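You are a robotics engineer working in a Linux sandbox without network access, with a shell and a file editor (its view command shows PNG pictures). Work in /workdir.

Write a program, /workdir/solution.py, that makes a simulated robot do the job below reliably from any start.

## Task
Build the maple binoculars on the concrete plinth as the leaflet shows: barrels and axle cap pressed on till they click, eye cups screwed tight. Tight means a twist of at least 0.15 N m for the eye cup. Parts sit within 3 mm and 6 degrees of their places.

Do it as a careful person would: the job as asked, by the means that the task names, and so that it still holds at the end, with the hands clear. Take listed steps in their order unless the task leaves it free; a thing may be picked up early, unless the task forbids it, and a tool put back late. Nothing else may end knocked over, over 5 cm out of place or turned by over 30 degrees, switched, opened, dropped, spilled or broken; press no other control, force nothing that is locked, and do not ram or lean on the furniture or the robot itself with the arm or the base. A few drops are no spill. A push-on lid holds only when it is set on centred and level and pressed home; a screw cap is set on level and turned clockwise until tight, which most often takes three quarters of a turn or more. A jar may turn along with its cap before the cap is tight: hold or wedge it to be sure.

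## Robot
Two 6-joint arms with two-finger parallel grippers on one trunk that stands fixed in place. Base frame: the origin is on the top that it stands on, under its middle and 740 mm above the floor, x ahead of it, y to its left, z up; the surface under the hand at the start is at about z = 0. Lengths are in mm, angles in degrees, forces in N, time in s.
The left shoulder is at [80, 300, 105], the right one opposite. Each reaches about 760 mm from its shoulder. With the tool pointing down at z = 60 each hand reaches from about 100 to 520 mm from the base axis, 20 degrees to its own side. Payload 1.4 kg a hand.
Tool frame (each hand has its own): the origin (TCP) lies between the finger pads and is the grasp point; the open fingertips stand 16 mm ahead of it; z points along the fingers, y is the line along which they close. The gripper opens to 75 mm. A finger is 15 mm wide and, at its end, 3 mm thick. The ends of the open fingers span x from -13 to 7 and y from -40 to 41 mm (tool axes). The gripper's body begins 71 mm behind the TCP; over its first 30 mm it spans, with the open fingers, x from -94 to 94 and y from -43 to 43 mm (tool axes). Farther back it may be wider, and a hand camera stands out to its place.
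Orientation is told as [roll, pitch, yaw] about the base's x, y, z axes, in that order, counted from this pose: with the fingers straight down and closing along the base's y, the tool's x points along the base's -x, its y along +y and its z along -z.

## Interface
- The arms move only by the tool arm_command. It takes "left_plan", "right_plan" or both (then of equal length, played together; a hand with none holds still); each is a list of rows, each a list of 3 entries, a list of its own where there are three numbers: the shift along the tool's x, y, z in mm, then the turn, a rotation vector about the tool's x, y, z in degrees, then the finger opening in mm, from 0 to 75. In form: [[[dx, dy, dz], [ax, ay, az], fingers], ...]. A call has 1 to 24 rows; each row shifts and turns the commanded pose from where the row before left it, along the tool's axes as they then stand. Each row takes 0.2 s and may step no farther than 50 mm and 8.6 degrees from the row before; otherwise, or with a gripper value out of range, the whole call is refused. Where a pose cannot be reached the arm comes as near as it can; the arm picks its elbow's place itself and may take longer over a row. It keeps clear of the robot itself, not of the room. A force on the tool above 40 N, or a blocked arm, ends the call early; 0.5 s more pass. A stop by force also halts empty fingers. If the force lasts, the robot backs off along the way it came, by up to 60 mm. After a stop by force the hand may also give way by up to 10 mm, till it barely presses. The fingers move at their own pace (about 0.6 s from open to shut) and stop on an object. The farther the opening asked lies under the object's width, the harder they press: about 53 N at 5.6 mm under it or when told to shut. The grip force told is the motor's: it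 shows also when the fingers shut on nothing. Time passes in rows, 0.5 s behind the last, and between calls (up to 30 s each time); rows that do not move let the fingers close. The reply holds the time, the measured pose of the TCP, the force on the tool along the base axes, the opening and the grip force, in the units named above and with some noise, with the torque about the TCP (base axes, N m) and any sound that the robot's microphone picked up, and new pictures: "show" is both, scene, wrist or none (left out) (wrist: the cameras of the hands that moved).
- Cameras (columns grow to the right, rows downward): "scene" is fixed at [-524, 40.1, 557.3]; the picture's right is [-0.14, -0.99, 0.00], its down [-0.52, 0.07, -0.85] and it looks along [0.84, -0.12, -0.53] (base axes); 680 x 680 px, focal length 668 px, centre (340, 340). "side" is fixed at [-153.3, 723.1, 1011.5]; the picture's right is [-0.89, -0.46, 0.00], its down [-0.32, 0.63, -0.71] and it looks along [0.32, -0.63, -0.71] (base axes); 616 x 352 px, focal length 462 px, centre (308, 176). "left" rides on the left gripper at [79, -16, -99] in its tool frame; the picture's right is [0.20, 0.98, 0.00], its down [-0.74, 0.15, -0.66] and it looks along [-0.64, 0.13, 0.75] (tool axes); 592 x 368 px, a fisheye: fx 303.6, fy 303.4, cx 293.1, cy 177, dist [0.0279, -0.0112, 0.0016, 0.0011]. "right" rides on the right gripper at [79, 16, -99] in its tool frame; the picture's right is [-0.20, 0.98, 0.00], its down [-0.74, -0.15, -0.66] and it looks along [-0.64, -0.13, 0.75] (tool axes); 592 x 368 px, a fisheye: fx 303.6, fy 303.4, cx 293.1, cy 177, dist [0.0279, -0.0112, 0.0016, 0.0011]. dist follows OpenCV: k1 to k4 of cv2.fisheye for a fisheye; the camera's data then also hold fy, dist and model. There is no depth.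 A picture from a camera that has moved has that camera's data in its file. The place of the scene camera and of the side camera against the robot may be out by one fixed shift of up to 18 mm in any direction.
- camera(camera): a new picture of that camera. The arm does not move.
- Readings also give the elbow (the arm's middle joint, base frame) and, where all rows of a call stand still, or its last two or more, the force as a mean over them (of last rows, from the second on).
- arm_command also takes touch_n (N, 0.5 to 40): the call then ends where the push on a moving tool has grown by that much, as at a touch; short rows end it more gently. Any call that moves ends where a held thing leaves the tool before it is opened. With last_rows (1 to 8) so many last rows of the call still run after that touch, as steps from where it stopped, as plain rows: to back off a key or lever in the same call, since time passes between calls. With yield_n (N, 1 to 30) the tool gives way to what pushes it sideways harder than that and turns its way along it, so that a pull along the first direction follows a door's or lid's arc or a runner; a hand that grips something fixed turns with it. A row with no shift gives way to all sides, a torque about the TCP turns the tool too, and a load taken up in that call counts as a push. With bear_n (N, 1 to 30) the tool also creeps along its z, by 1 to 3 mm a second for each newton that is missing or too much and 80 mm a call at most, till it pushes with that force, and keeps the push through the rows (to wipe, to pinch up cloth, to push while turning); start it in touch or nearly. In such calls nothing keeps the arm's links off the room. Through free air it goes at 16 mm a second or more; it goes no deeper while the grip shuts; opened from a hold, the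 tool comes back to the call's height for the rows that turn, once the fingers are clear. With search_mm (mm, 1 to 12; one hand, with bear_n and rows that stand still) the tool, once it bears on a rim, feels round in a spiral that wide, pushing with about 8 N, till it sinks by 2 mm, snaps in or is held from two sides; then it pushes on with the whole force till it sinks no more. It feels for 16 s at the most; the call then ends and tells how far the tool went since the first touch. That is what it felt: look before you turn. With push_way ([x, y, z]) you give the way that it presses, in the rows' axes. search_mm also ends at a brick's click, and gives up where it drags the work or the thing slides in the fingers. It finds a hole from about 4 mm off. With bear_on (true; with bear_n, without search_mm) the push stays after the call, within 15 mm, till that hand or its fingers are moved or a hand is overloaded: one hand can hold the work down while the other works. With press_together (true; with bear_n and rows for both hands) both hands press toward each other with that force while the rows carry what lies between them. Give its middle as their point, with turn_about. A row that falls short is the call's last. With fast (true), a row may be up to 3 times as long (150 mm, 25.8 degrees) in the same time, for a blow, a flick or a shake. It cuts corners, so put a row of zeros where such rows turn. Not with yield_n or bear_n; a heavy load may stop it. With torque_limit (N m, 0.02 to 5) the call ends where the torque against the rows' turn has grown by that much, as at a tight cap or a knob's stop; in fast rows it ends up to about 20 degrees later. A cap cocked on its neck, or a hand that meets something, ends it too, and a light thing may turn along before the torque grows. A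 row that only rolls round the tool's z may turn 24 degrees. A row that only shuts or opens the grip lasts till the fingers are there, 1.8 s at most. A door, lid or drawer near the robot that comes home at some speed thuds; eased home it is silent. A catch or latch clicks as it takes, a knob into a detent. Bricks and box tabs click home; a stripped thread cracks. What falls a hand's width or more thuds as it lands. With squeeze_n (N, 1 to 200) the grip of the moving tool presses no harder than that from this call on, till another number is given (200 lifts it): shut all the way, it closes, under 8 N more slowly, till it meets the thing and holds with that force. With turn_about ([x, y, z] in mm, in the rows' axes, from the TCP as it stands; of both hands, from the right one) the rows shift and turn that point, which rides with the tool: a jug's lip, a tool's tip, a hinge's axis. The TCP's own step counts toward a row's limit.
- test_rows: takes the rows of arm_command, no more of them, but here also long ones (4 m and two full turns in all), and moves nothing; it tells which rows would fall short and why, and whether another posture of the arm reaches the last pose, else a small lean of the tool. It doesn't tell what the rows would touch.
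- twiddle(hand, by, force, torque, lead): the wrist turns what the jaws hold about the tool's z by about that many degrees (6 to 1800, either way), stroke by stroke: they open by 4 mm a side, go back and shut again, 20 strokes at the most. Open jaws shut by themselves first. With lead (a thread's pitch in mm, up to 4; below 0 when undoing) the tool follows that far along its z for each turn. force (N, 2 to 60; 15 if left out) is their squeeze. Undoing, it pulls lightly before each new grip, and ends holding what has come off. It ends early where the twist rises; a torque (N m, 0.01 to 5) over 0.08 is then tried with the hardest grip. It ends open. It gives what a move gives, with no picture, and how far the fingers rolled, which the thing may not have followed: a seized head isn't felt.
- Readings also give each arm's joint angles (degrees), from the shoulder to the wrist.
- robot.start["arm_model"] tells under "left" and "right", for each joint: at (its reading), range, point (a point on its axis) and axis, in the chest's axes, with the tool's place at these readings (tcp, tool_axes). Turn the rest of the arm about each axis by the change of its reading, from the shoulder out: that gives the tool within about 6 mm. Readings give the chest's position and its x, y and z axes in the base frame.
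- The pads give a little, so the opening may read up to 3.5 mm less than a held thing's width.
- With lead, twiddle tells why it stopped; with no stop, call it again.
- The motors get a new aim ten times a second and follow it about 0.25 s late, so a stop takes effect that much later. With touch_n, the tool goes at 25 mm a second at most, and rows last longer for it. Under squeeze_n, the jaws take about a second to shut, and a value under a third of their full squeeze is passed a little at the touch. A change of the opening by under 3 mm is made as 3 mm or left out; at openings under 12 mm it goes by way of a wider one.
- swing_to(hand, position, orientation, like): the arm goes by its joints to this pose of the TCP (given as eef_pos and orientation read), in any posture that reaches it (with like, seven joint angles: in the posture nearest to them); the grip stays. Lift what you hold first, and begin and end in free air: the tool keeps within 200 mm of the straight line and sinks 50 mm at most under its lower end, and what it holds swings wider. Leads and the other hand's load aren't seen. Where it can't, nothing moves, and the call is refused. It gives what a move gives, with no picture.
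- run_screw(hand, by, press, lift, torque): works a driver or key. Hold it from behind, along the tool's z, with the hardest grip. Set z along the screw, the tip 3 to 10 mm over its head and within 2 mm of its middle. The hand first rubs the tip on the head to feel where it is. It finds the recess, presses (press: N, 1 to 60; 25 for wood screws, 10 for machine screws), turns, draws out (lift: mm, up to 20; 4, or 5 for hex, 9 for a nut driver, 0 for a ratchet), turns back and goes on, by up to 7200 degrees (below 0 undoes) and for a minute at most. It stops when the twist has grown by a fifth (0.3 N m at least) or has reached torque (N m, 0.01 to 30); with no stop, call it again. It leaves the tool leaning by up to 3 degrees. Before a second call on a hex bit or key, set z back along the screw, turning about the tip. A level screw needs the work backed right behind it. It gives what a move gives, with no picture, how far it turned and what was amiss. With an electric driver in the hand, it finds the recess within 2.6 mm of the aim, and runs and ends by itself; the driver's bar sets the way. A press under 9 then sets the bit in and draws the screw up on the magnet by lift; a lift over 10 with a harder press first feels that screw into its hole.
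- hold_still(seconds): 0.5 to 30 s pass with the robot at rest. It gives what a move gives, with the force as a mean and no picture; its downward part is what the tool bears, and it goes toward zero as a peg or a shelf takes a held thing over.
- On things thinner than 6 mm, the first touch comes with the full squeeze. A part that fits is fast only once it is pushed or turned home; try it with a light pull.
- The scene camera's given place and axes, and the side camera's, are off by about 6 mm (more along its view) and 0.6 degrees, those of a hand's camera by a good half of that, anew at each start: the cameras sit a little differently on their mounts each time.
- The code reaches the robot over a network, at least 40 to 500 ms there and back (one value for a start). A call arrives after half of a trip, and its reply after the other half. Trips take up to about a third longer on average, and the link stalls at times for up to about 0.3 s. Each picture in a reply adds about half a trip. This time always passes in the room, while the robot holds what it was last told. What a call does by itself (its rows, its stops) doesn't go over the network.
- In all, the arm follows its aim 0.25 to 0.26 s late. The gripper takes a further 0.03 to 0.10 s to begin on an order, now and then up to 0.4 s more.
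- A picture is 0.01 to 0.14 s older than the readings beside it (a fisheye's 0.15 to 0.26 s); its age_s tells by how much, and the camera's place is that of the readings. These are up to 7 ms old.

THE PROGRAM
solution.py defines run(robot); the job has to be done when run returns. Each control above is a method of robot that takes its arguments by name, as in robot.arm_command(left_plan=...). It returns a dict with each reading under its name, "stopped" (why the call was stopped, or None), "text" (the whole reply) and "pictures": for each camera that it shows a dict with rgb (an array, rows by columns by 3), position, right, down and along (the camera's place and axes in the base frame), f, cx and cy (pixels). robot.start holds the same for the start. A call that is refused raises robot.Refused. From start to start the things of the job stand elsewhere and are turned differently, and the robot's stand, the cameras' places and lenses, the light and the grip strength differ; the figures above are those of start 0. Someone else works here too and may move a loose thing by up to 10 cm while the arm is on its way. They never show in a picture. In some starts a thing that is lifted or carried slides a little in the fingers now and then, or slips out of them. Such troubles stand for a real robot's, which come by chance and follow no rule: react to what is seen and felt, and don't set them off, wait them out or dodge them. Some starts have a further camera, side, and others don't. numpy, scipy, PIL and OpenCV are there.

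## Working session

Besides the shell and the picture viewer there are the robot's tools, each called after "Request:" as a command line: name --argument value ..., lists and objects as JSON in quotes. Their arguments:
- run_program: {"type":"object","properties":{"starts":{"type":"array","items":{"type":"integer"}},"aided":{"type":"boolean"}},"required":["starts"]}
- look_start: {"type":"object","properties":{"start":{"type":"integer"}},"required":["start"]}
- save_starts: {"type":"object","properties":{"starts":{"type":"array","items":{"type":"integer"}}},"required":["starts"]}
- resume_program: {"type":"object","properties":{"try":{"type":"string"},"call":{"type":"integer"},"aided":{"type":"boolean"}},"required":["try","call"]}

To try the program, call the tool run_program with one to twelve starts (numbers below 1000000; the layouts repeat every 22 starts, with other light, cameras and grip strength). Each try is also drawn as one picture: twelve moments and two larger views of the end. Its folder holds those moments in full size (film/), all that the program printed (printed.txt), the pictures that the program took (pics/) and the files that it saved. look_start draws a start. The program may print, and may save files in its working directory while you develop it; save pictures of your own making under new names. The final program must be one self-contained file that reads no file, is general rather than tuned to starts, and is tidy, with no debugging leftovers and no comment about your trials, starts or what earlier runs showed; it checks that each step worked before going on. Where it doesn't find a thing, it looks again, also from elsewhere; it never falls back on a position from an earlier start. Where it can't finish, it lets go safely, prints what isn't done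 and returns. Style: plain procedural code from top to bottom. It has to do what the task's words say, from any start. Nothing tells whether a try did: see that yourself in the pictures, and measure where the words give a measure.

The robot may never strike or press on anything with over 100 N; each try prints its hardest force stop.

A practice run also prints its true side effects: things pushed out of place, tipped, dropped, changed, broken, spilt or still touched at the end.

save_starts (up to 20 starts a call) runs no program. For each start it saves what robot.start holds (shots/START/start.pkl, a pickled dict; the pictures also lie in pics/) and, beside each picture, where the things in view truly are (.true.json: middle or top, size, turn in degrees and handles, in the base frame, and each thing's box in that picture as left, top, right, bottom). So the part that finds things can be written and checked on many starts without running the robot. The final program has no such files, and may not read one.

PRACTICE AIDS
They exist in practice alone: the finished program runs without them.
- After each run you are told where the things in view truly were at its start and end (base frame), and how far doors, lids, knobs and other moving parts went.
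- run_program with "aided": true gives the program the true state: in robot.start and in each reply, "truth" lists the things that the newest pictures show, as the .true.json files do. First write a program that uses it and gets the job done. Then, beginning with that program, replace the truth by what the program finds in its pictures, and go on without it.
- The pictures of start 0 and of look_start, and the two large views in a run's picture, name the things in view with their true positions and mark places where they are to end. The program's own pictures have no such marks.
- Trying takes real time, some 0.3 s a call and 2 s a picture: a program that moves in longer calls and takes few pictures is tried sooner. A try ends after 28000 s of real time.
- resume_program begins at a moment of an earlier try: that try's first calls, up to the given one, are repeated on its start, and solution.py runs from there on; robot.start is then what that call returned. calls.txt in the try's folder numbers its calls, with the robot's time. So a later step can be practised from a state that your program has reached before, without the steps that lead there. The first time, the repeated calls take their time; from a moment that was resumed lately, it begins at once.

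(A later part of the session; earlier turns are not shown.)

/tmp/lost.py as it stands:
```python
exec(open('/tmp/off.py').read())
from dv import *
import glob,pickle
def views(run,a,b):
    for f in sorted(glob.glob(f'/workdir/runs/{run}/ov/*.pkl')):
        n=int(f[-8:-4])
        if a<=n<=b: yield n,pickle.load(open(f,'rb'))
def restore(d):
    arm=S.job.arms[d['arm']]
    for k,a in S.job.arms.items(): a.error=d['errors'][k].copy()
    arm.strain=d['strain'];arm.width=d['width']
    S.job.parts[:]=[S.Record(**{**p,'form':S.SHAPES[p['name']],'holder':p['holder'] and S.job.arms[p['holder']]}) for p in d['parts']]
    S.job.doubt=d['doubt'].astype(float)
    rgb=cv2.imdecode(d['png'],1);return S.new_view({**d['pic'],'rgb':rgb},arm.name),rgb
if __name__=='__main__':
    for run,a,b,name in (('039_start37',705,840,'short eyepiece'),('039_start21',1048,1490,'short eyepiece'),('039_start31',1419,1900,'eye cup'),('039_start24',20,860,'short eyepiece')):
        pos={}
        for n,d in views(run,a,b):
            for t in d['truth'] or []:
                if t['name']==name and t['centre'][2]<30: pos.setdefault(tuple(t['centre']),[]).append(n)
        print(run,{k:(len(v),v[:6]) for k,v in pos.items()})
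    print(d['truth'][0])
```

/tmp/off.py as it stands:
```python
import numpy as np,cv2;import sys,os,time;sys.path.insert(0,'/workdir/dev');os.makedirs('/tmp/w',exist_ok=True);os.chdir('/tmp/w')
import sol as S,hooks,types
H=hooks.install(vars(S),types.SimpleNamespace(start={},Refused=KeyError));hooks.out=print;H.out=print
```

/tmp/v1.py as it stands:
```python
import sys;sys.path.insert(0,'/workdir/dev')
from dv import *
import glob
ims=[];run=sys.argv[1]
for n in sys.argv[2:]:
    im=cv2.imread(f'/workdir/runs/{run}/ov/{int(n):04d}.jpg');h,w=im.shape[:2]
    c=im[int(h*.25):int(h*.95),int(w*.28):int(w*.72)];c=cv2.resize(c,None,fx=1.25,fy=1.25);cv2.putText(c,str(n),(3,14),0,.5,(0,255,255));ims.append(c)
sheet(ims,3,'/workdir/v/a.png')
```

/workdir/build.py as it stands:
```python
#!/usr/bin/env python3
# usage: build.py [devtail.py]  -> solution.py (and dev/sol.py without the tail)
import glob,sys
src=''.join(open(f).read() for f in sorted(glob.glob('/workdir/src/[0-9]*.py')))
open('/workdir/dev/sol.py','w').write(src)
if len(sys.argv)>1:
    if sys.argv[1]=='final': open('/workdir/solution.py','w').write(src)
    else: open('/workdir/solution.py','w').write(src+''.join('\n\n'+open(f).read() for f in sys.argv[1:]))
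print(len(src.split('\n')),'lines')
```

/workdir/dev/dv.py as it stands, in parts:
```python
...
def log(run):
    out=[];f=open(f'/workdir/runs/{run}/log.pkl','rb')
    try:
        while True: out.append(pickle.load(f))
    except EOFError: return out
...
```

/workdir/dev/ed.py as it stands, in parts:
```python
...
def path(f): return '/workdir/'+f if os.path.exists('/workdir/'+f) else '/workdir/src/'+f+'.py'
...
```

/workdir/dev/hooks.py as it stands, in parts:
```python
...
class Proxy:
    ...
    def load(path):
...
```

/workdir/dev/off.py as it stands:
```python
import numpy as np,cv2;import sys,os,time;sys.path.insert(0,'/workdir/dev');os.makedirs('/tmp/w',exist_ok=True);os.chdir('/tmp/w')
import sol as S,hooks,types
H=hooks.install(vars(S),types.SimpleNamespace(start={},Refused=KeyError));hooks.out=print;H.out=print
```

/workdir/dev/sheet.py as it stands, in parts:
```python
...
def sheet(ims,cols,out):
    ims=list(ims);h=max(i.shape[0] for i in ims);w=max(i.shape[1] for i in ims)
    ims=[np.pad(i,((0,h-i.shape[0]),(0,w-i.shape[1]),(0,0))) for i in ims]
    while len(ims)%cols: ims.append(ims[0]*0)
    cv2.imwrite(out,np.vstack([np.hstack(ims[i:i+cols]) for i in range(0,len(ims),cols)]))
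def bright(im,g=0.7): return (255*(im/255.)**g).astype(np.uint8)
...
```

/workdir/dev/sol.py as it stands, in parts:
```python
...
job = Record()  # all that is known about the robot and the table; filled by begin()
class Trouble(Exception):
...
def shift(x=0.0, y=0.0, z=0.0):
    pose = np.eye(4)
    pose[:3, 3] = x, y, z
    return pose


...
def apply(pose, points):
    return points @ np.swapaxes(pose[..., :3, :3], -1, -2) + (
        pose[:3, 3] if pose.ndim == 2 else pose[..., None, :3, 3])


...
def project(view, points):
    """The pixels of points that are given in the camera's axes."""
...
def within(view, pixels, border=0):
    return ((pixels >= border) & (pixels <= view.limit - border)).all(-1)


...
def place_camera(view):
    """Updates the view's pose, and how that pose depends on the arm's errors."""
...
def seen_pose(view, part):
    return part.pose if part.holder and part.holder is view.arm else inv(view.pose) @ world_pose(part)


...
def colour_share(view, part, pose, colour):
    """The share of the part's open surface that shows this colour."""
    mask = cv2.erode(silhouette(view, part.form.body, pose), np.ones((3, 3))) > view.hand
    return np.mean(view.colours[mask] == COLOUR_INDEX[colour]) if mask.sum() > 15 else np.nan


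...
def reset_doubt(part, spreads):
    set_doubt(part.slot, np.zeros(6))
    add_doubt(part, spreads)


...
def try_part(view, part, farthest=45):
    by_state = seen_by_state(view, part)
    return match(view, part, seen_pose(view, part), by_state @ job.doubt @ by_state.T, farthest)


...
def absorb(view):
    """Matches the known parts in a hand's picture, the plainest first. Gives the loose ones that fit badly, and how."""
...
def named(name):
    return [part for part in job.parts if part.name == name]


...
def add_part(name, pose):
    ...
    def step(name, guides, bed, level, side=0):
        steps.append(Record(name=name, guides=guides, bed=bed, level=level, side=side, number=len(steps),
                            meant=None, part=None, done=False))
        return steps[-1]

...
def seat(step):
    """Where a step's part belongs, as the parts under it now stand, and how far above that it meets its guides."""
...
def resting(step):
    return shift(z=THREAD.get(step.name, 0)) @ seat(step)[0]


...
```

```bash
cd /workdir; python3 /tmp/v1.py 040_start63 550 575 694 730 737 744 2>&1 | tail -1; cp v/a.png v/b.png;  ls runs/040_start63/ov | awk -F. '$1>=1186 && $1<=1260 && $2=="jpg"{printf "%s ",$1}';  grep -v "stops so far" runs/040_start63/log.txt | awk -F'[][]' '$2>=1177 && $2<=1230' | cut -c1-170
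```

```text
1186 1189 1192 1194 1197 1200 1203 1207 1210 1213 1216 1219 1230 1233 1236 1239 1242 1244 1253 1257 1259 [1177]    look r 18  bri1:89 hou5:72 hou9:82 rin10:60 rin16:90 yok12:76 pli0:100
[1177]   find_on_guides -> 0.90 [-0.18 -0.63 -0.05  0.  ]
[1177] carry_out -> PLACED dioptre ring [-0.18 -0.63 -0.05  0.  ] slant 0.1
[1177] carry_out === 12 axle cap cpu 79 real 2492
[1177]  pick right axle cap17 at [ 609. -230.] slant 0 w 16 cost 7.1 tilt 25 q [ 8. 51. 55. 49.  3.  7.] -> [ 411. -287.  168.] slant 0 q [ 3.  2. 88. 65.  4.  8.]
[1179]   look r 18  eye15:94
[1181]   look r 18  eye15:98 cap17:92
[1184]   settle 2 steps [ 0.66 -0.36 -1.22  0.02 -0.07 -0.09] -> [ 0.63  0.1  -0.83  0.1  -0.06 -0.03] 1.0
[1186]   look r 18  eye15:99 cap17:84
[1187]  pick -> width 14.7 in hand off plan [-1.41  0.64  1.   -0.02 -0.12  0.04]
[1187]  put_on axle cap
[1189]   look r 18 HELD 97% step [ 0.01  0.15  0.23  0.13  1.8  -0.06] bri1:73 hou5:79 hou9:79 rin10:70 bar14:71 cap17:97 rin16:90 yok12:80 pli0:81
[1192]   look r 18 HELD 89% step [ 0.13 -0.07  0.04  1.08  1.4  -0.5 ] bri1:80 hou5:85 hou9:70 rin10:67 bar14:66 cap17:89 rin16:97 yok12:81 pli0:71
[1193]    settle 0 steps [ 0.91 -0.65 -0.92  0.01 -0.14 -0.08] -> [ 0.91 -0.65 -0.92  0.01 -0.14 -0.08] 0.9
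[1193]   level_out -> al/ac [-1.03  0.44] over-top 5.4 over-seat 13.6 tilt [0.13 0.05] yaw 0.0 F [0.5, 0.1, 0.6] w 14.7
[1193]   engage axle cap
[1194]     look r 18 HELD 97% step [ 0.45 -0.03 -0.37  0.98  1.21 -0.46] bri1:72 hou5:90 hou9:82 rin10:64 bar14:54 cap17:98 hoo8:73 rin16:85 yok12:83 pli0:80
[1196]     settle 2 steps [-0.68 -0.57 -1.25  0.06 -1.06 -0.02] -> [-0.59 -0.07 -0.05  0.33 -1.36 -0.57] 2.0
[1197]     look r 18 HELD 80% step [ 0.76 -0.05 -0.63  1.72  1.48 -0.81] bri1:72 hou5:87 hou9:80 rin10:86 bar14:63 cap17:81 hoo8:75 rin16:91 yok12:85 pli0:86
[1199]     settle 2 steps [-0.41 -0.1  -0.17  0.36 -1.31 -0.57] -> [-0.4  -0.11 -0.16  0.35 -1.31 -0.57] 1.5
[1200]     look r 18 HELD 91% step [ 0.21 -0.16 -0.2   1.84  0.69 -0.86] bri1:64 hou5:90 hou9:83 rin10:78 bar14:84 cap17:92 hoo8:70 rin16:94 yok12:87 pli0:81
[1202]     settle 2 steps [-0.4  -0.05 -0.26  0.36 -1.31 -0.63] -> [-0.4  -0.05 -0.26  0.36 -1.31 -0.63] 1.5
[1203]     look r 18 HELD 78% step [ 0.87 -0.09 -0.77  2.37  1.26 -1.11] bri1:75 hou5:92 hou9:80 rin10:79 bar14:95 cap17:79 hoo8:62 rin16:91 yok12:86 pli0:80
[1206]     settle 3 steps [-0.3  -0.1  -0.22  0.33 -1.32 -0.62] -> [ 0.68  0.12  0.02  0.43 -1.54 -0.81] 2.3
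[1207]     look r 18 HELD 85% step [ 0.35 -0.06 -0.23  1.08  1.42 -0.5 ] bri1:69 hou5:92 hou9:76 rin10:84 bar14:85 cap17:85 rin16:93 yok12:85 pli0:83
[1209]     settle 2 steps [ 0.27  0.32  0.02  0.33 -1.54 -0.74] -> [ 0.06 -0.3   0.02 -0.42 -1.46  1.03] 1.1
[1210]     look r 18 HELD 90% step [ 0.37 -0.05 -0.25  1.59  1.54 -0.74] bri1:71 hou5:93 hou9:75 rin10:82 bar14:92 cap17:91 rin16:93 yok12:86 pli0:83
[1212]     settle 2 steps [ 0.24 -1.04 -0.07 -0.43 -1.47  0.82] -> [ 0.3   1.05  0.54  0.41 -1.68 -0.9 ] 3.7
[1213]     look r 18 HELD 98% step [ 0.64 -0.09 -0.54  2.    1.24 -0.93] bri1:70 hou5:91 hou9:83 rin10:66 bar14:96 cap17:99 rin16:96 yok12:85 pli0:77
[1215]     settle 2 steps [ 0.28  0.54 -0.18  0.33 -1.51 -0.94] -> [ 0.36  0.35 -0.18  0.62 -1.54 -1.69] 1.6
[1216]     look r 18 HELD 87% step [ 0.57 -0.07 -0.38  0.92  1.99 -0.43] bri1:79 hou5:91 hou9:82 rin10:75 bar14:88 cap17:88 rin16:82 yok12:84 pli0:77
[1218]     settle 2 steps [-0.05  1.18 -0.34  0.64 -1.55 -1.49] -> [-0.42  1.01 -0.88  0.47 -1.43 -1.1 ] 3.8
[1219]     look r 18 HELD 86% step [ 0.33 -0.12 -0.21  1.73  1.09 -0.81] bri1:68 hou5:93 hou9:80 rin10:80 bar14:94 cap17:86 rin16:82 yok12:82 pli0:81
[1222]     settle 3 steps [-0.19  0.94 -0.54  0.49 -1.47 -1.16] -> [ 1.    0.06  0.38  0.14 -1.84 -0.42] 3.5
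[1222]    line_up -> PECK want [-0.09 -0.02] got [-1.13 -0.31] yaw 0.00 0.00
[1223]    dip -> al/ac [-1.51 -0.04] over-top -1.3 over-seat 7.1 tilt [1.61 0.39] yaw 0.0 F [-4.7, -1.0, -4.0] w 14.7 
[1228]    press -> al/ac [-5.39 -1.13] over-top -10.3 over-seat -1.9 tilt [3.99 1.12] yaw 0.0 F [-1.5, -0.2, 5.7] w 14.6 
[1229]    dip -> al/ac [-8.41 -2.99] over-top 5.4 over-seat 13.8 tilt [1.46 0.41] yaw 0.0 F [1.3, 1.2, 0.5] w 14.6 
[1230]     look r 18 HELD 85% step [-2.   -0.19 -2.89  1.8   2.63 -0.83] SLID bri1:70 hou5:93 hou9:83 bar14:89 cap17:85 rin16:90 pli0:89
```

View /workdir/v/b.png

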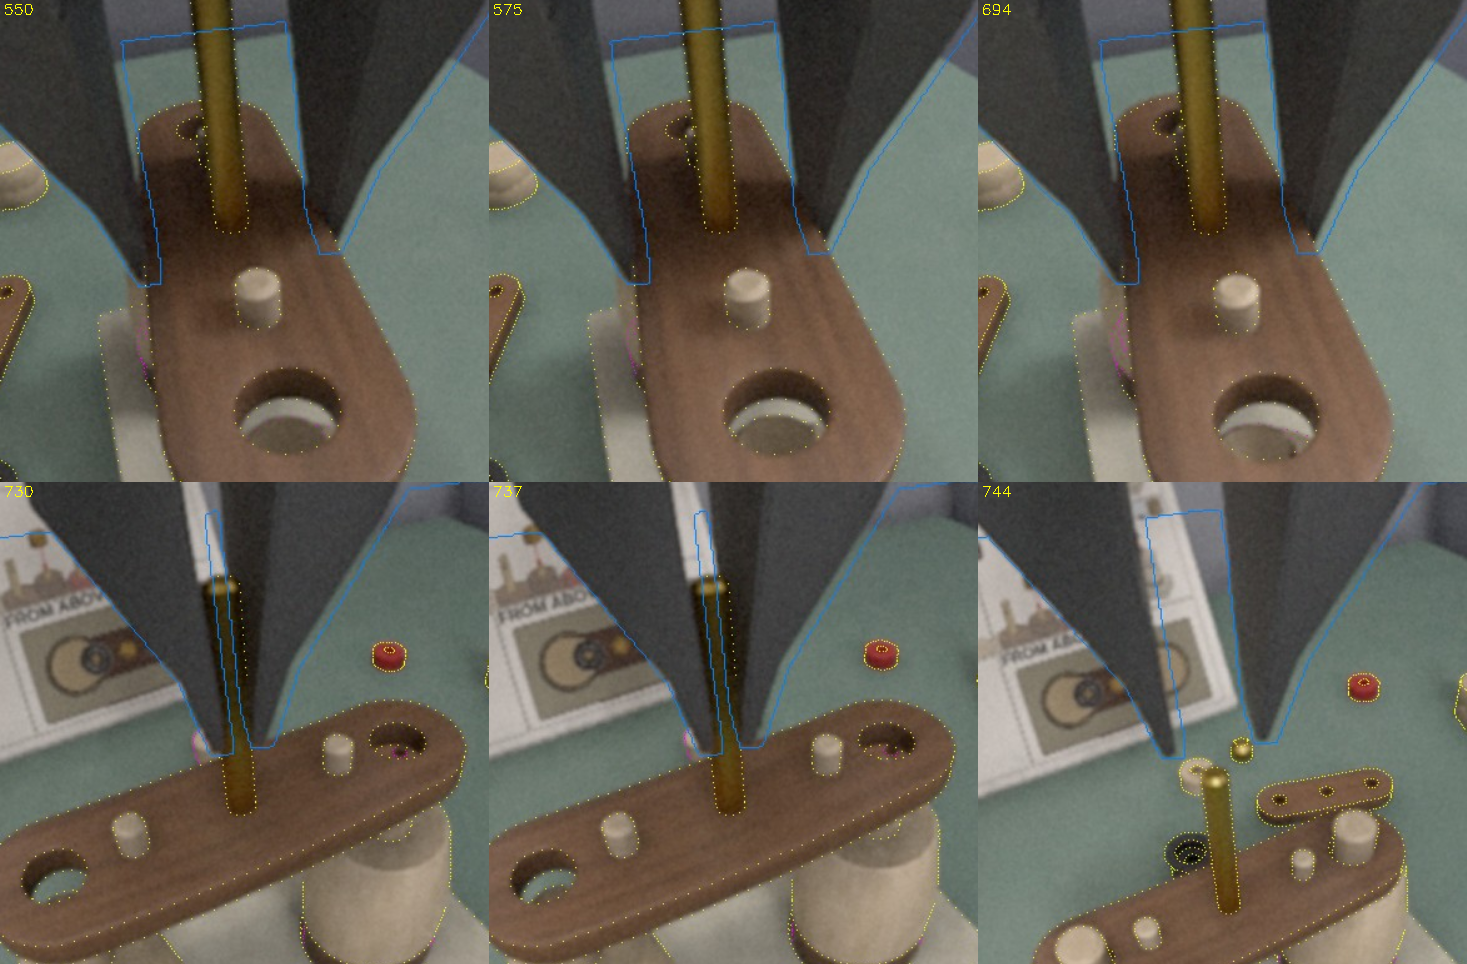

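```bash
cd /workdir; python3 /tmp/v1.py 040_start63 1186 1194 1219 1230 1244 1259 2>&1 | tail -1; grep -v "stops so far" runs/040_start63/log.txt | awk -F'[][]' '$2>=1228 && $2<=1462' | grep "SLID" | cut -c1-120
```

```text
[1230]     look r 18 HELD 85% step [-2.   -0.19 -2.89  1.8   2.63 -0.83] SLID bri1:70 hou5:93 hou9:83 bar14:89 cap17:85 
[1265]     look r 18 HELD 97% step [-0.19 -0.16 -1.37  0.89 -1.5  -0.48] SLID bri1:74 hou5:93 hou9:82 rin10:77 bar14:91 
[1281]     look r 18 HELD 74% step [-0.4   0.23 -0.65 -0.59  2.05  0.39] SLID bri1:75 hou5:96 hou9:79 rin10:93 bar14:92 
[1424]     look r 18 HELD 66% step [ 2.06  0.15  7.65 -3.73 -2.73  1.8 ] SLID bri1:67 hou5:91 hou9:86 rin10:74 bar14:90 
[1431]     look r 18 HELD 77% step [-1.89  0.1  -4.56  0.77  2.   -0.4 ] SLID bri1:68 hou5:92 hou9:86 rin10:84 bar14:98 
[1447]     look r 18 HELD 65% step [ 0.22  0.73  1.19 -0.06  4.37 -0.05] SLID bri1:68 hou5:92 hou9:84 rin10:66 bar14:93 
```

View /workdir/v/a.png

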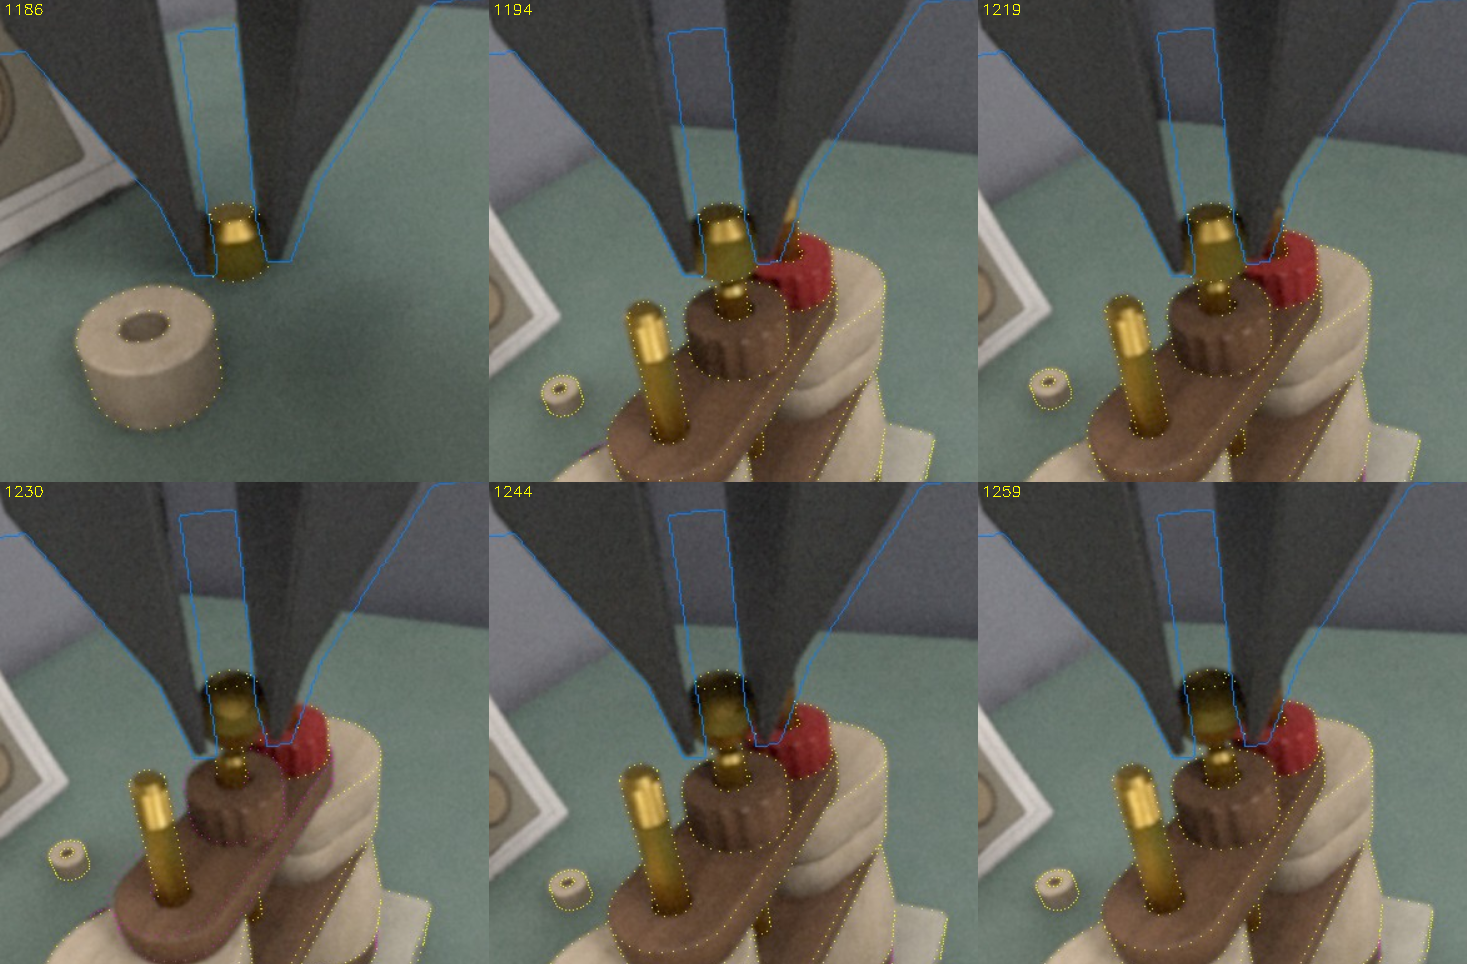

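```bash
cd /workdir; grep -v "stops so far" runs/040_start46/log.txt | awk -F'[][]' '$2>=470 && $2<=530' | cut -c1-170 | head -50; cat > /tmp/a1.py <<'E'
exec(open('/tmp/lost.py').read().split("if __name__")[0])
best=[]
for n,d in views('040_start46',486,1300):
    for t in d['truth'] or []:
        if t['name']=='prism housing' and t['centre'][2]<30 and abs(t['centre'][0]-298)<10:
            b=t['box'] if 'box' in t else None
            best.append((n,t))
print(len(best));print(best[0]);
for n,t in best[:400]:
    k=[k for k in t if 'box' in k]
    b=t[k[0]] if k else None
    if b: print(n,b,end='; ')
E
python3 /tmp/a1.py | cut -c1-3000
```

```text
[473]  look r 18  pli0:97 bri9:92 hoo13:52 bar8:96 hoo3:67 bar11:94
[473] carry_out -> 
[473] carry_out === 8 prism housing cpu 53 real 1166
[473]  pick right prism housing1 at [ 363. -121.] slant 0 w 48 cost 7.1 tilt 17 q [  29.   23.  100.   62.  -18. -102.] -> [ 232. -224.  112.] slant 0 q [ 25. -20. 117.  
[476]   look r 18  pli0:99 bri9:85 hoo13:62 bar8:93
[479]   look r 18  pli0:99 hou1:89 hoo13:72 bar8:98
[482]   settle 2 steps [-0.76  3.01 -3.22 -0.3   0.31 -0.13] -> [-0.01  0.97  0.38 -0.71 -0.32 -0.05] 0.9
[484]   look r 18  pli0:99 hou1:90 hoo13:62 bar8:94
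[485] PRINT Trying again: the right arm was stopped on its way.
[487] PRINT Trying again: the prism housing has slipped out.
[488] search ['prism housing']
[490]  look r 17  
[492]  look r 17  pli0:99 bar11:94
[495]  look r 17  bri9:89 bar8:92 hou10:65
[497]  look r 17  pli0:86 bri9:93 bar8:90 hou10:90 bar11:100
[499]  look r 17  pli0:94 bar11:94
[502]  look r 17  
[505]  look r 17  pli0:97 bri9:95 hoo13:77 bar8:85 hou10:100 bar11:91
[508]  look r 17  bri9:98 bar8:92 hou10:97
[513]  look l 17  pli0:80 hoo13:76 bar8:97
[515]  look l 17  pli0:90 bri9:90 hoo13:68 bar8:87 hou10:87 hoo3:61 bar11:87
[518]  look l 17  pli0:96 bri9:80 hoo13:69 bar8:93 hou10:87 hoo3:63 bar11:91
[520]  look l 17  pli0:96 bri9:90 bar8:93 hou10:79 bar11:92
[525]  look r 17  hou10:80
[527]  look r 17  pli0:100 bri9:86 hou10:89 bar11:91
[530]  look r 17  
250
(490, {'name': 'prism housing', 'centre': [298.0, -149.0, 22.0], 'size': [60.0, 48.0, 78.0], 'yaw': -57.0, 'tilt': 90, 'foot_top_z': [-12.0, 55.0]})
```

```bash
cd /workdir; cat > /tmp/a1.py <<'E'
exec(open('/tmp/lost.py').read().split("if __name__")[0])
H.load('040_start46/st/0473_pick')
rows=[]
for n,d in views('040_start46',486,1300):
    for t in d['truth'] or []:
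        if t['name']=='prism housing' and t['centre'][2]<30 and abs(t['centre'][0]-298)<10:
            v,rgb=restore(d);S.place_camera(v)
            p=S.apply(S.inv(v.pose),np.array(t['centre'],float));u=S.project(v,p)
            if S.within(v,u,40): rows.append((np.linalg.norm(p),n,u,rgb))
rows.sort(key=lambda r:r[0]);ims=[]
for dist,n,u,rgb in rows[:60:5]:
    r=int(304*70/dist);im=np.pad(bright(rgb[...,::-1]),((200,200),(200,200),(0,0)));x,y=u.astype(int)+200
    c=cv2.resize(im[y-r:y+r,x-r:x+r],(360,360),interpolation=cv2.INTER_CUBIC)[::-1,::-1].copy();cv2.putText(c,'%d d%.0f'%(n,dist),(3,14),0,.5,(0,255,255));ims.append(c)
sheet(ims,4,'/workdir/v/a.png')
E
./build.py; python3 /tmp/a1.py | cut -c1-3000
```

```text
2560 lines
```

View /workdir/v/a.png

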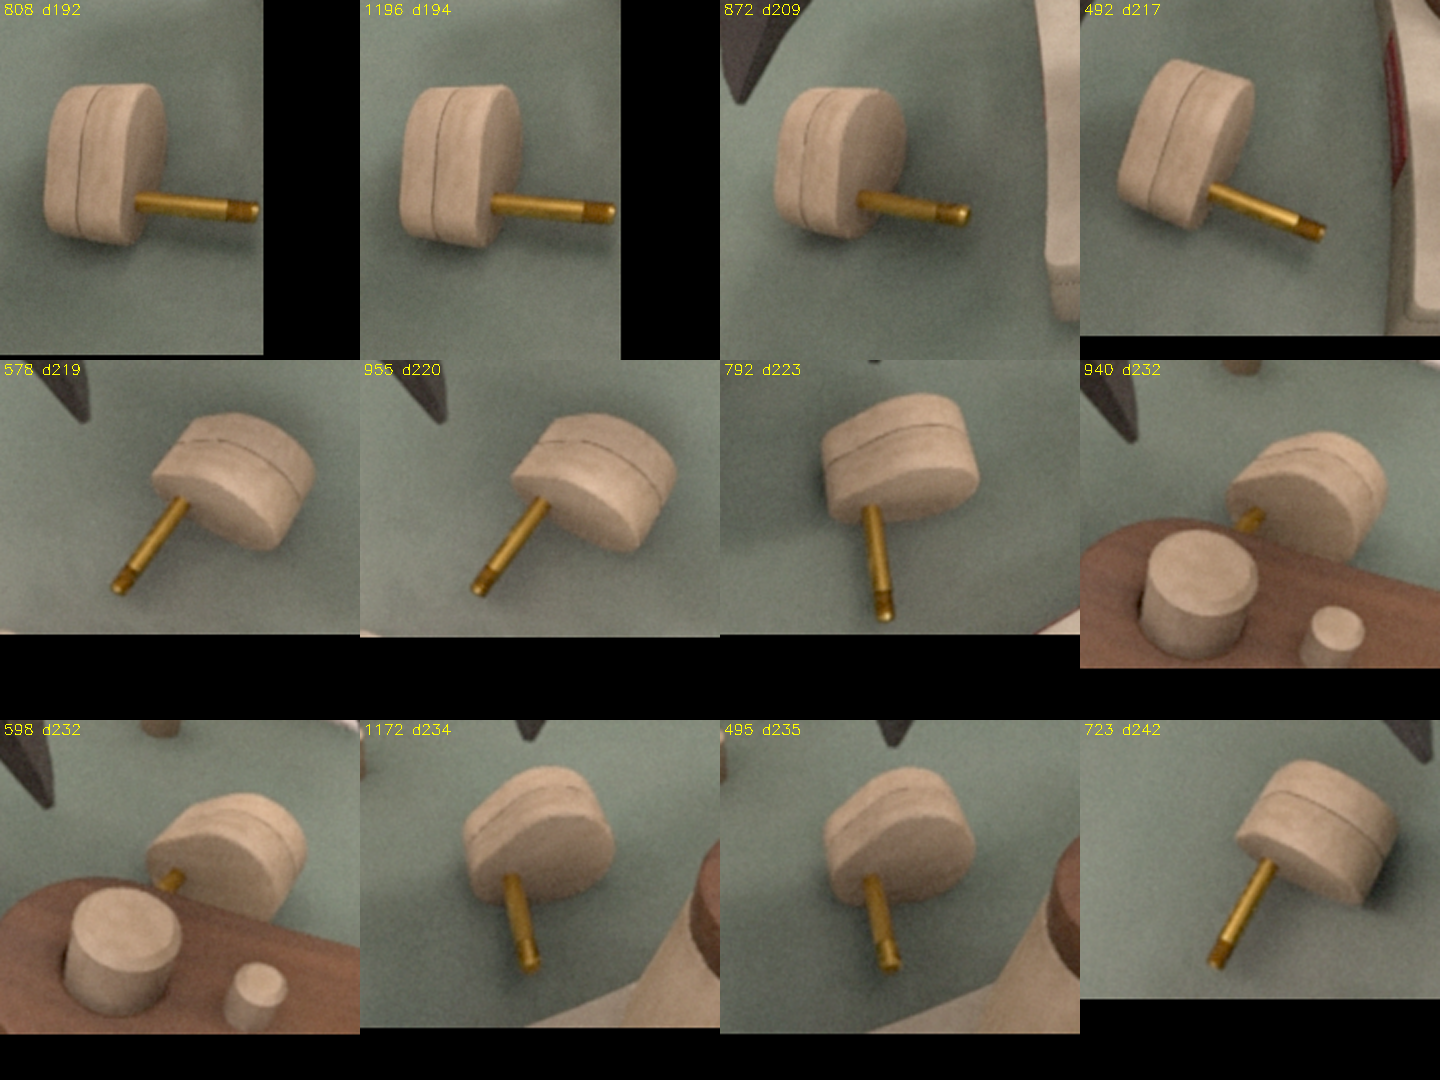

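```bash
cd /workdir; cat > /tmp/a2.py <<'E'
exec(open('/tmp/lost.py').read().split("if __name__")[0])
import re,collections
hooks.out=lambda *a:None;H.verbose=False
real=collections.defaultdict(list);ph=collections.defaultdict(list)
def score(step,part,v):
    def fit_at(h):
        part.pose=S.shift(z=h)@S.resting(step);S.reset_doubt(part,np.multiply(S.SETTLING,1.5));return S.try_part(v,part) or S.Record(share=0,length=0,pose=S.seen_pose(v,part))
    f=fit_at(max(np.arange(0,S.seat(step)[1]+3,3),key=lambda h:fit_at(h).share-.2*(h>0)))
    return f.share,S.colour_share(v,part,f.pose,part.form.colour),f.length,S.colour_share(v,part,f.pose,'table')
for run in sorted(glob.glob('/workdir/runs/040_*'))+sorted(glob.glob('/workdir/runs/039_*')):
    run=os.path.basename(run)
    L=open(f'/workdir/runs/{run}/log.txt').read()
    for m in re.finditer(r'\[(\d+)\]\s+find_on_guides -> ([\d.]+)',L):
        n=int(m.group(1));snaps=sorted(f for f in os.listdir(f'/workdir/runs/{run}/st') if f.endswith('engage.pkl') and int(f[:4])<n)
        if not snaps or n-int(snaps[-1][:4])>250: continue
        H.load(f'{run}/st/{snaps[-1][:-4]}')
        nums={s.number:s.part.number for s in S.job.steps if s.part};step=next(s for s in S.job.steps if not s.part)
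        held=[p for p in S.job.parts if p.holder][0].number;pl=S.named('plinth')[0].number
        try: d=pickle.load(open(f'/workdir/runs/{run}/ov/{n:04d}.pkl','rb'))
        except: continue
        v,rgb=restore(d);by={p.number:p for p in S.job.parts}
        if held not in by or by[held].name!=step.name: continue
        for s in S.job.steps:
            if s.number in nums: s.part=by[nums[s.number]]
        S.job.steps[0].bed.part=by[pl]
        part=by[held];S.absorb(v)
        keep=part.pose,S.job.doubt.copy()
        real[step.name].append(score(step,part,v)+(run[-2:],n));part.pose,S.job.doubt=keep;step.part=part
        if step.number<16:
            nx=S.job.steps[step.number+1];q=S.add_part(nx.name,S.resting(nx));r=score(nx,q,v)
            if r[2]>0: ph[nx.name].append(r+(run[-2:],n))
pickle.dump((dict(real),dict(ph)),open('/tmp/a2.pkl','wb'))
for k in real:
    a=np.array([r[:4] for r in real[k]]);b=np.array([r[:4] for r in ph[k]]) if ph[k] else np.zeros((1,4))
    print('%-15s n%d real share %s colour %s | n%d phantom share %s colour %s'%(k,len(a),np.nanpercentile(a[:,0],[0,10,50]),np.nanpercentile(a[:,1],[0,10,50]),len(b),np.nanpercentile(b[:,0],[50,90,100]),np.nanpercentile(b[:,1],[50,90,100])))
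E
time python3 /tmp/a2.py 2>&1 | tail -20
```

```text
lens hood       n51 real share [0.   0.68 0.77] colour [0.31 0.72 0.76] | n24 phantom share [0.16 0.23 0.46] colour [0.   0.   0.08]
lens            n47 real share [0.89 0.96 1.  ] colour [0.63 0.77 0.86] | n41 phantom share [0.7  0.87 0.9 ] colour [0. 0. 0.]
barrel          n53 real share [0.   0.77 0.86] colour [0.96 0.97 0.99] | n43 phantom share [0.27 0.4  0.63] colour [0.03 0.13 0.23]
bridge          n28 real share [0.74 0.86 0.93] colour [0.03 0.51 0.73] | n29 phantom share [0.18 0.36 0.42] colour [0.03 0.16 0.22]
prism housing   n48 real share [0.67 0.81 0.89] colour [0.48 0.67 0.93] | n48 phantom share [0.21 0.48 0.85] colour [0.17 0.25 0.47]
yoke            n26 real share [0.84 0.87 0.9 ] colour [0.4  0.53 0.71] | n24 phantom share [0.35 0.49 0.54] colour [0.08 0.22 0.24]
focus ring      n29 real share [0.43 0.55 0.65] colour [0.53 0.54 0.73] | n26 phantom share [0.51 0.62 0.71] colour [0.49 0.56 0.77]
dioptre ring    n26 real share [0.82 0.89 0.92] colour [0.64 0.77 0.86] | n29 phantom share [0.35 0.53 0.71] colour [0.   0.   0.07]
axle cap        n25 real share [0.73 0.75 0.87] colour [0.86 0.88 0.92] | n26 phantom share [0.38 0.54 0.64] colour [0.3  0.35 0.68]
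long eyepiece   n32 real share [0.   0.   0.95] colour [0.02 0.75 0.87] | n25 phantom share [0.3  0.4  0.74] colour [0.05 0.18 0.25]
short eyepiece  n23 real share [0.79 0.86 0.94] colour [0.73 0.78 0.8 ] | n28 phantom share [0.35 0.48 0.54] colour [0.06 0.09 0.22]
eye cup         n45 real share [0.7  0.77 0.85] colour [0.93 0.96 0.98] | n49 phantom share [0.26 0.36 0.43] colour [0.   0.02 0.06]
real	1m35.161s
user	1m28.144s
sys	0m2.007s
```

```bash
cd /workdir; python3 - <<'E'
import pickle,numpy as np
real,ph=pickle.load(open('/tmp/a2.pkl','rb'))
for k in real:
    for r in real[k]:
        if r[0]<.6 or not r[1]>.45: print('real',k,np.round(r[:4],2),r[4:])
for k in ph:
    for r in ph[k]:
        if r[0]>.5 and r[1]>.3 and k!='focus ring': print('ph',k,np.round(r[:4],2),r[4:])
E
grep -h "find_on_guides" runs/040_*/log.txt runs/039_*/log.txt | awk '$4<0.62' | head -30
```

```text
real lens hood [ 0. nan  0. nan] ('24', 946)
real lens hood [7.900e-01 3.100e-01 7.154e+02 0.000e+00] ('37', 198)
real barrel [0.   0.99 0.   0.  ] ('24', 1115)
real bridge [9.600e-01 3.900e-01 7.839e+02 0.000e+00] ('53', 449)
real bridge [7.400e-01 3.000e-02 5.182e+01 4.200e-01] ('53', 466)
real bridge [9.5000e-01 2.2000e-01 5.3162e+02 0.0000e+00] ('31', 416)
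real prism housing [ 0.67   nan 46.11   nan] ('31', 541)
real yoke [  0.89   0.4  372.     0.  ] ('25', 926)
real focus ring [ 0.43  0.59 59.28  0.  ] ('51', 597)
real focus ring [ 0.56  0.54 80.45  0.  ] ('58', 539)
real focus ring [ 0.53  0.61 76.37  0.  ] ('63', 1125)
real focus ring [ 0.57  0.71 39.    0.  ] ('23', 591)
real focus ring [ 0.51  0.77 64.41  0.  ] ('27', 584)
real focus ring [ 0.58  0.78 74.13  0.  ] ('31', 1046)
real focus ring [ 0.58  0.53 53.5   0.  ] ('37', 554)
real long eyepiece [3.700e-01 2.000e-02 7.398e+01 6.000e-01] ('21', 1050)
real long eyepiece [0.   0.99 0.   0.  ] ('21', 1109)
real long eyepiece [ 0. nan  0. nan] ('21', 1170)
real long eyepiece [ 0. nan  0. nan] ('21', 1231)
real long eyepiece [ 0. nan  0. nan] ('37', 707)
real long eyepiece [ 0. nan  0. nan] ('37', 766)
real long eyepiece [ 0. nan  0. nan] ('37', 825)
ph axle cap [ 0.53  0.31 45.44  0.  ] ('52', 617)
ph axle cap [ 0.6   0.32 22.63  0.  ] ('20', 546)
[655] find_on_guides -> 0.25 [-0.  0.  0.  0.]
[440] find_on_guides -> 0.25 [ 0. -0.  0.  0.]
[612]   find_on_guides -> 0.61 [-0.27 -0.47  0.43  0.  ]
[351] find_on_guides -> 0.16 [-0.  0.  0.  0.]
[484] find_on_guides -> 0.51 [ 1.81 -1.4  13.95  0.  ]
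[597]   find_on_guides -> 0.43 [0. 0. 0. 0.]
[526] find_on_guides -> 0.22 [0. 0. 0. 0.]
[466] find_on_guides -> 0.04 [0. 0. 0. 0.]
[732] find_on_guides -> 0.35 [ 0. -0.  0.  0.]
[453] find_on_guides -> 0.20 [0. 0. 0. 0.]
[343] find_on_guides -> 0.29 [ 0. -0.  0.  0.]
[539]   find_on_guides -> 0.56 [-1.51 -0.89  0.94  0.  ]
[105] find_on_guides -> 0.31 [0. 0. 0. 0.]
[1125]   find_on_guides -> 0.53 [ 0.12 -0.22  0.12  0.  ]
[301] find_on_guides -> 0.27 [ 0. -0.  0.  0.]
[500]   find_on_guides -> 0.60 [-0.08 -0.26  0.43  0.  ]
[546] find_on_guides -> 0.19 [ 0. -0.  0.  0.]
[902] find_on_guides -> 0.33 [-0. -0.  0.  0.]
[1050] find_on_guides -> 0.40 [-0.  0.  0.  0.]
[1109] find_on_guides -> 0.46 [0. 0. 0. 0.]
[1170] find_on_guides -> 0.00 [ 0. -0.  0.  0.]
[1231] find_on_guides -> 0.00 [0. 0. 0. 0.]
[1290] find_on_guides -> 0.00 [ 0. -0.  0.  0.]
[1352] find_on_guides -> 0.47 [0. 0. 0. 0.]
[1412] find_on_guides -> 0.51 [ 0.25  0.52 -1.67  0.  ]
[1471] find_on_guides -> 0.00 [ 0. -0.  0.  0.]
[392] find_on_guides -> 0.18 [ 0. -0.  0.  0.]
[658] find_on_guides -> 0.30 [0. 0. 0. 0.]
[108] find_on_guides -> 0.26 [-0.  0.  0.  0.]
[591] find_on_guides -> 0.19 [0. 0. 0. 0.]
```

```bash
cd /workdir; cp -r src /tmp/src_bak9; cat dev/ed.py; grep -n "lying\|touch_down\|lies(" src/*.py | cut -c1-170
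```

```text
import os
def path(f): return '/workdir/'+f if os.path.exists('/workdir/'+f) else '/workdir/src/'+f+'.py'
def sub(f,a,b,n=1):
    f=path(f);s=open(f).read();assert a in s,(f,a);open(f,'w').write(s.replace(a,b) if n==0 else s.replace(a,b,n))
def cut(f,a,b,new):
    f=path(f);s=open(f).read();i=s.index(a);j=s.index(b,i+1) if b else len(s);open(f,'w').write(s[:i]+new+s[j:])
src/1_base.py:195:def shape(colour, layers, period=0, lying=None):
src/1_base.py:198:    lying is its slant and the height of its origin when it rests on its side.
src/1_base.py:204:    return Record(colour=colour, layers=layers, period=period, lying=lying, height=layers[-1].z1,
src/1_base.py:210:    return shape(colour, [solid(0, height, radius, holes=[(0, 4.4)], chamfers=(0.4, 0.7))], lying=(90, radius))
src/1_base.py:219:        solid(0, 25.7, 27.9, holes=[(0, 18)]), solid(25.7, 32.9, 23.4, holes=[(0, 21.2)], chamfers=(0, 0.2))], lying=(90, 28)),
src/1_base.py:220:    "lens": shape("blue", [solid(0, 15, 20.5, chamfers=(1, 1.3))], lying=(90, 20.5)),
src/1_base.py:223:        solid(19.4, 52, 28.1, 21.8, chamfers=(0, 0.7)), solid(52, 75, 8, chamfers=(0, 1.3))], lying=(100.6, 31.1)),
src/1_base.py:235:    "axle cap": shape("brass", [solid(0, 10.3, 7.8), solid(10.3, 14.3, 7.8, 4.8)], lying=(90, 8)),
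src/1_base.py:239:        solid(0, 10, 13.2, holes=[(0, 4.35)]), solid(10, 17.8, 12.8, 15.6, holes=[(0, 9)])], lying=(82, 13)),
src/4_find.py:44:    if form.lying and (name == "barrel" or name in job.dropped):
src/4_find.py:45:        found.append((shift(z=form.lying[1]) @ turn(1, form.lying[0]), 360))
src/4_find.py:110:    best = max(scored, key=lambda entry: entry.score - 0.1 * lies(entry.pose), default=None)
src/7_hand.py:30:def lies(pose):
src/7_hand.py:34:def lying_pose(form, x, y, yaw):
src/7_hand.py:35:    return shift(x, y, form.lying[1]) @ turn(2, yaw) @ turn(1, form.lying[0])
src/7_hand.py:47:    if lies(pose):
src/7_hand.py:102:        if not part.form.period and not lies(pose):
src/7_hand.py:119:        cost += np.array([(slant(goal) / 15) ** 2 * (not lies(goal)) for goal in goals])[:, None]
src/7_hand.py:247:def touch_down(part, pose):
src/7_hand.py:257:        return touch_down(part, part.planned @ in_hand(part))
src/7_hand.py:268:    if lies(pose):
src/7_hand.py:269:        rest = lying_pose(part.form, *pose[:2, 3], heading(pose[:, 2]))
src/8_build.py:65:    if lies(pose):
src/8_build.py:99:    """The poses in which a part may be let go to stand on a spot. One that was lying may be left leaning."""
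src/8_build.py:101:        return np.array([touch_down(part, shift(*spot) @ turn(2, yaw) @ turn(1, lean))
src/8_build.py:109:        grip = best_grip(part, ways, set_downs(part, spot, lies(part.pose)), 10)
src/8_build.py:112:    def lying_on(spot):
src/8_build.py:113:        grip = best_grip(part, ways, lying_pose(part.form, *spot[:2], job.random.uniform(0, 360))[None], 10)
src/8_build.py:119:    for attempt in (standing_on, lying_on) if lies(part.pose) else (standing_on,):
src/8_build.py:240:    """Puts the held part back on the table: standing on a handy spot, else where it was taken, else lying."""
src/8_build.py:245:    if norm(touch_down(part, part.taken_from) - part.taken_from) < 5:
src/8_build.py:247:    for spot in places if part.form.lying else []:
src/8_build.py:248:        choices.append(np.vstack([lying_pose(part.form, *spot[:2], yaw) @ spins(part.form, 30) for yaw in ALL_ROUND[::2]]))
```

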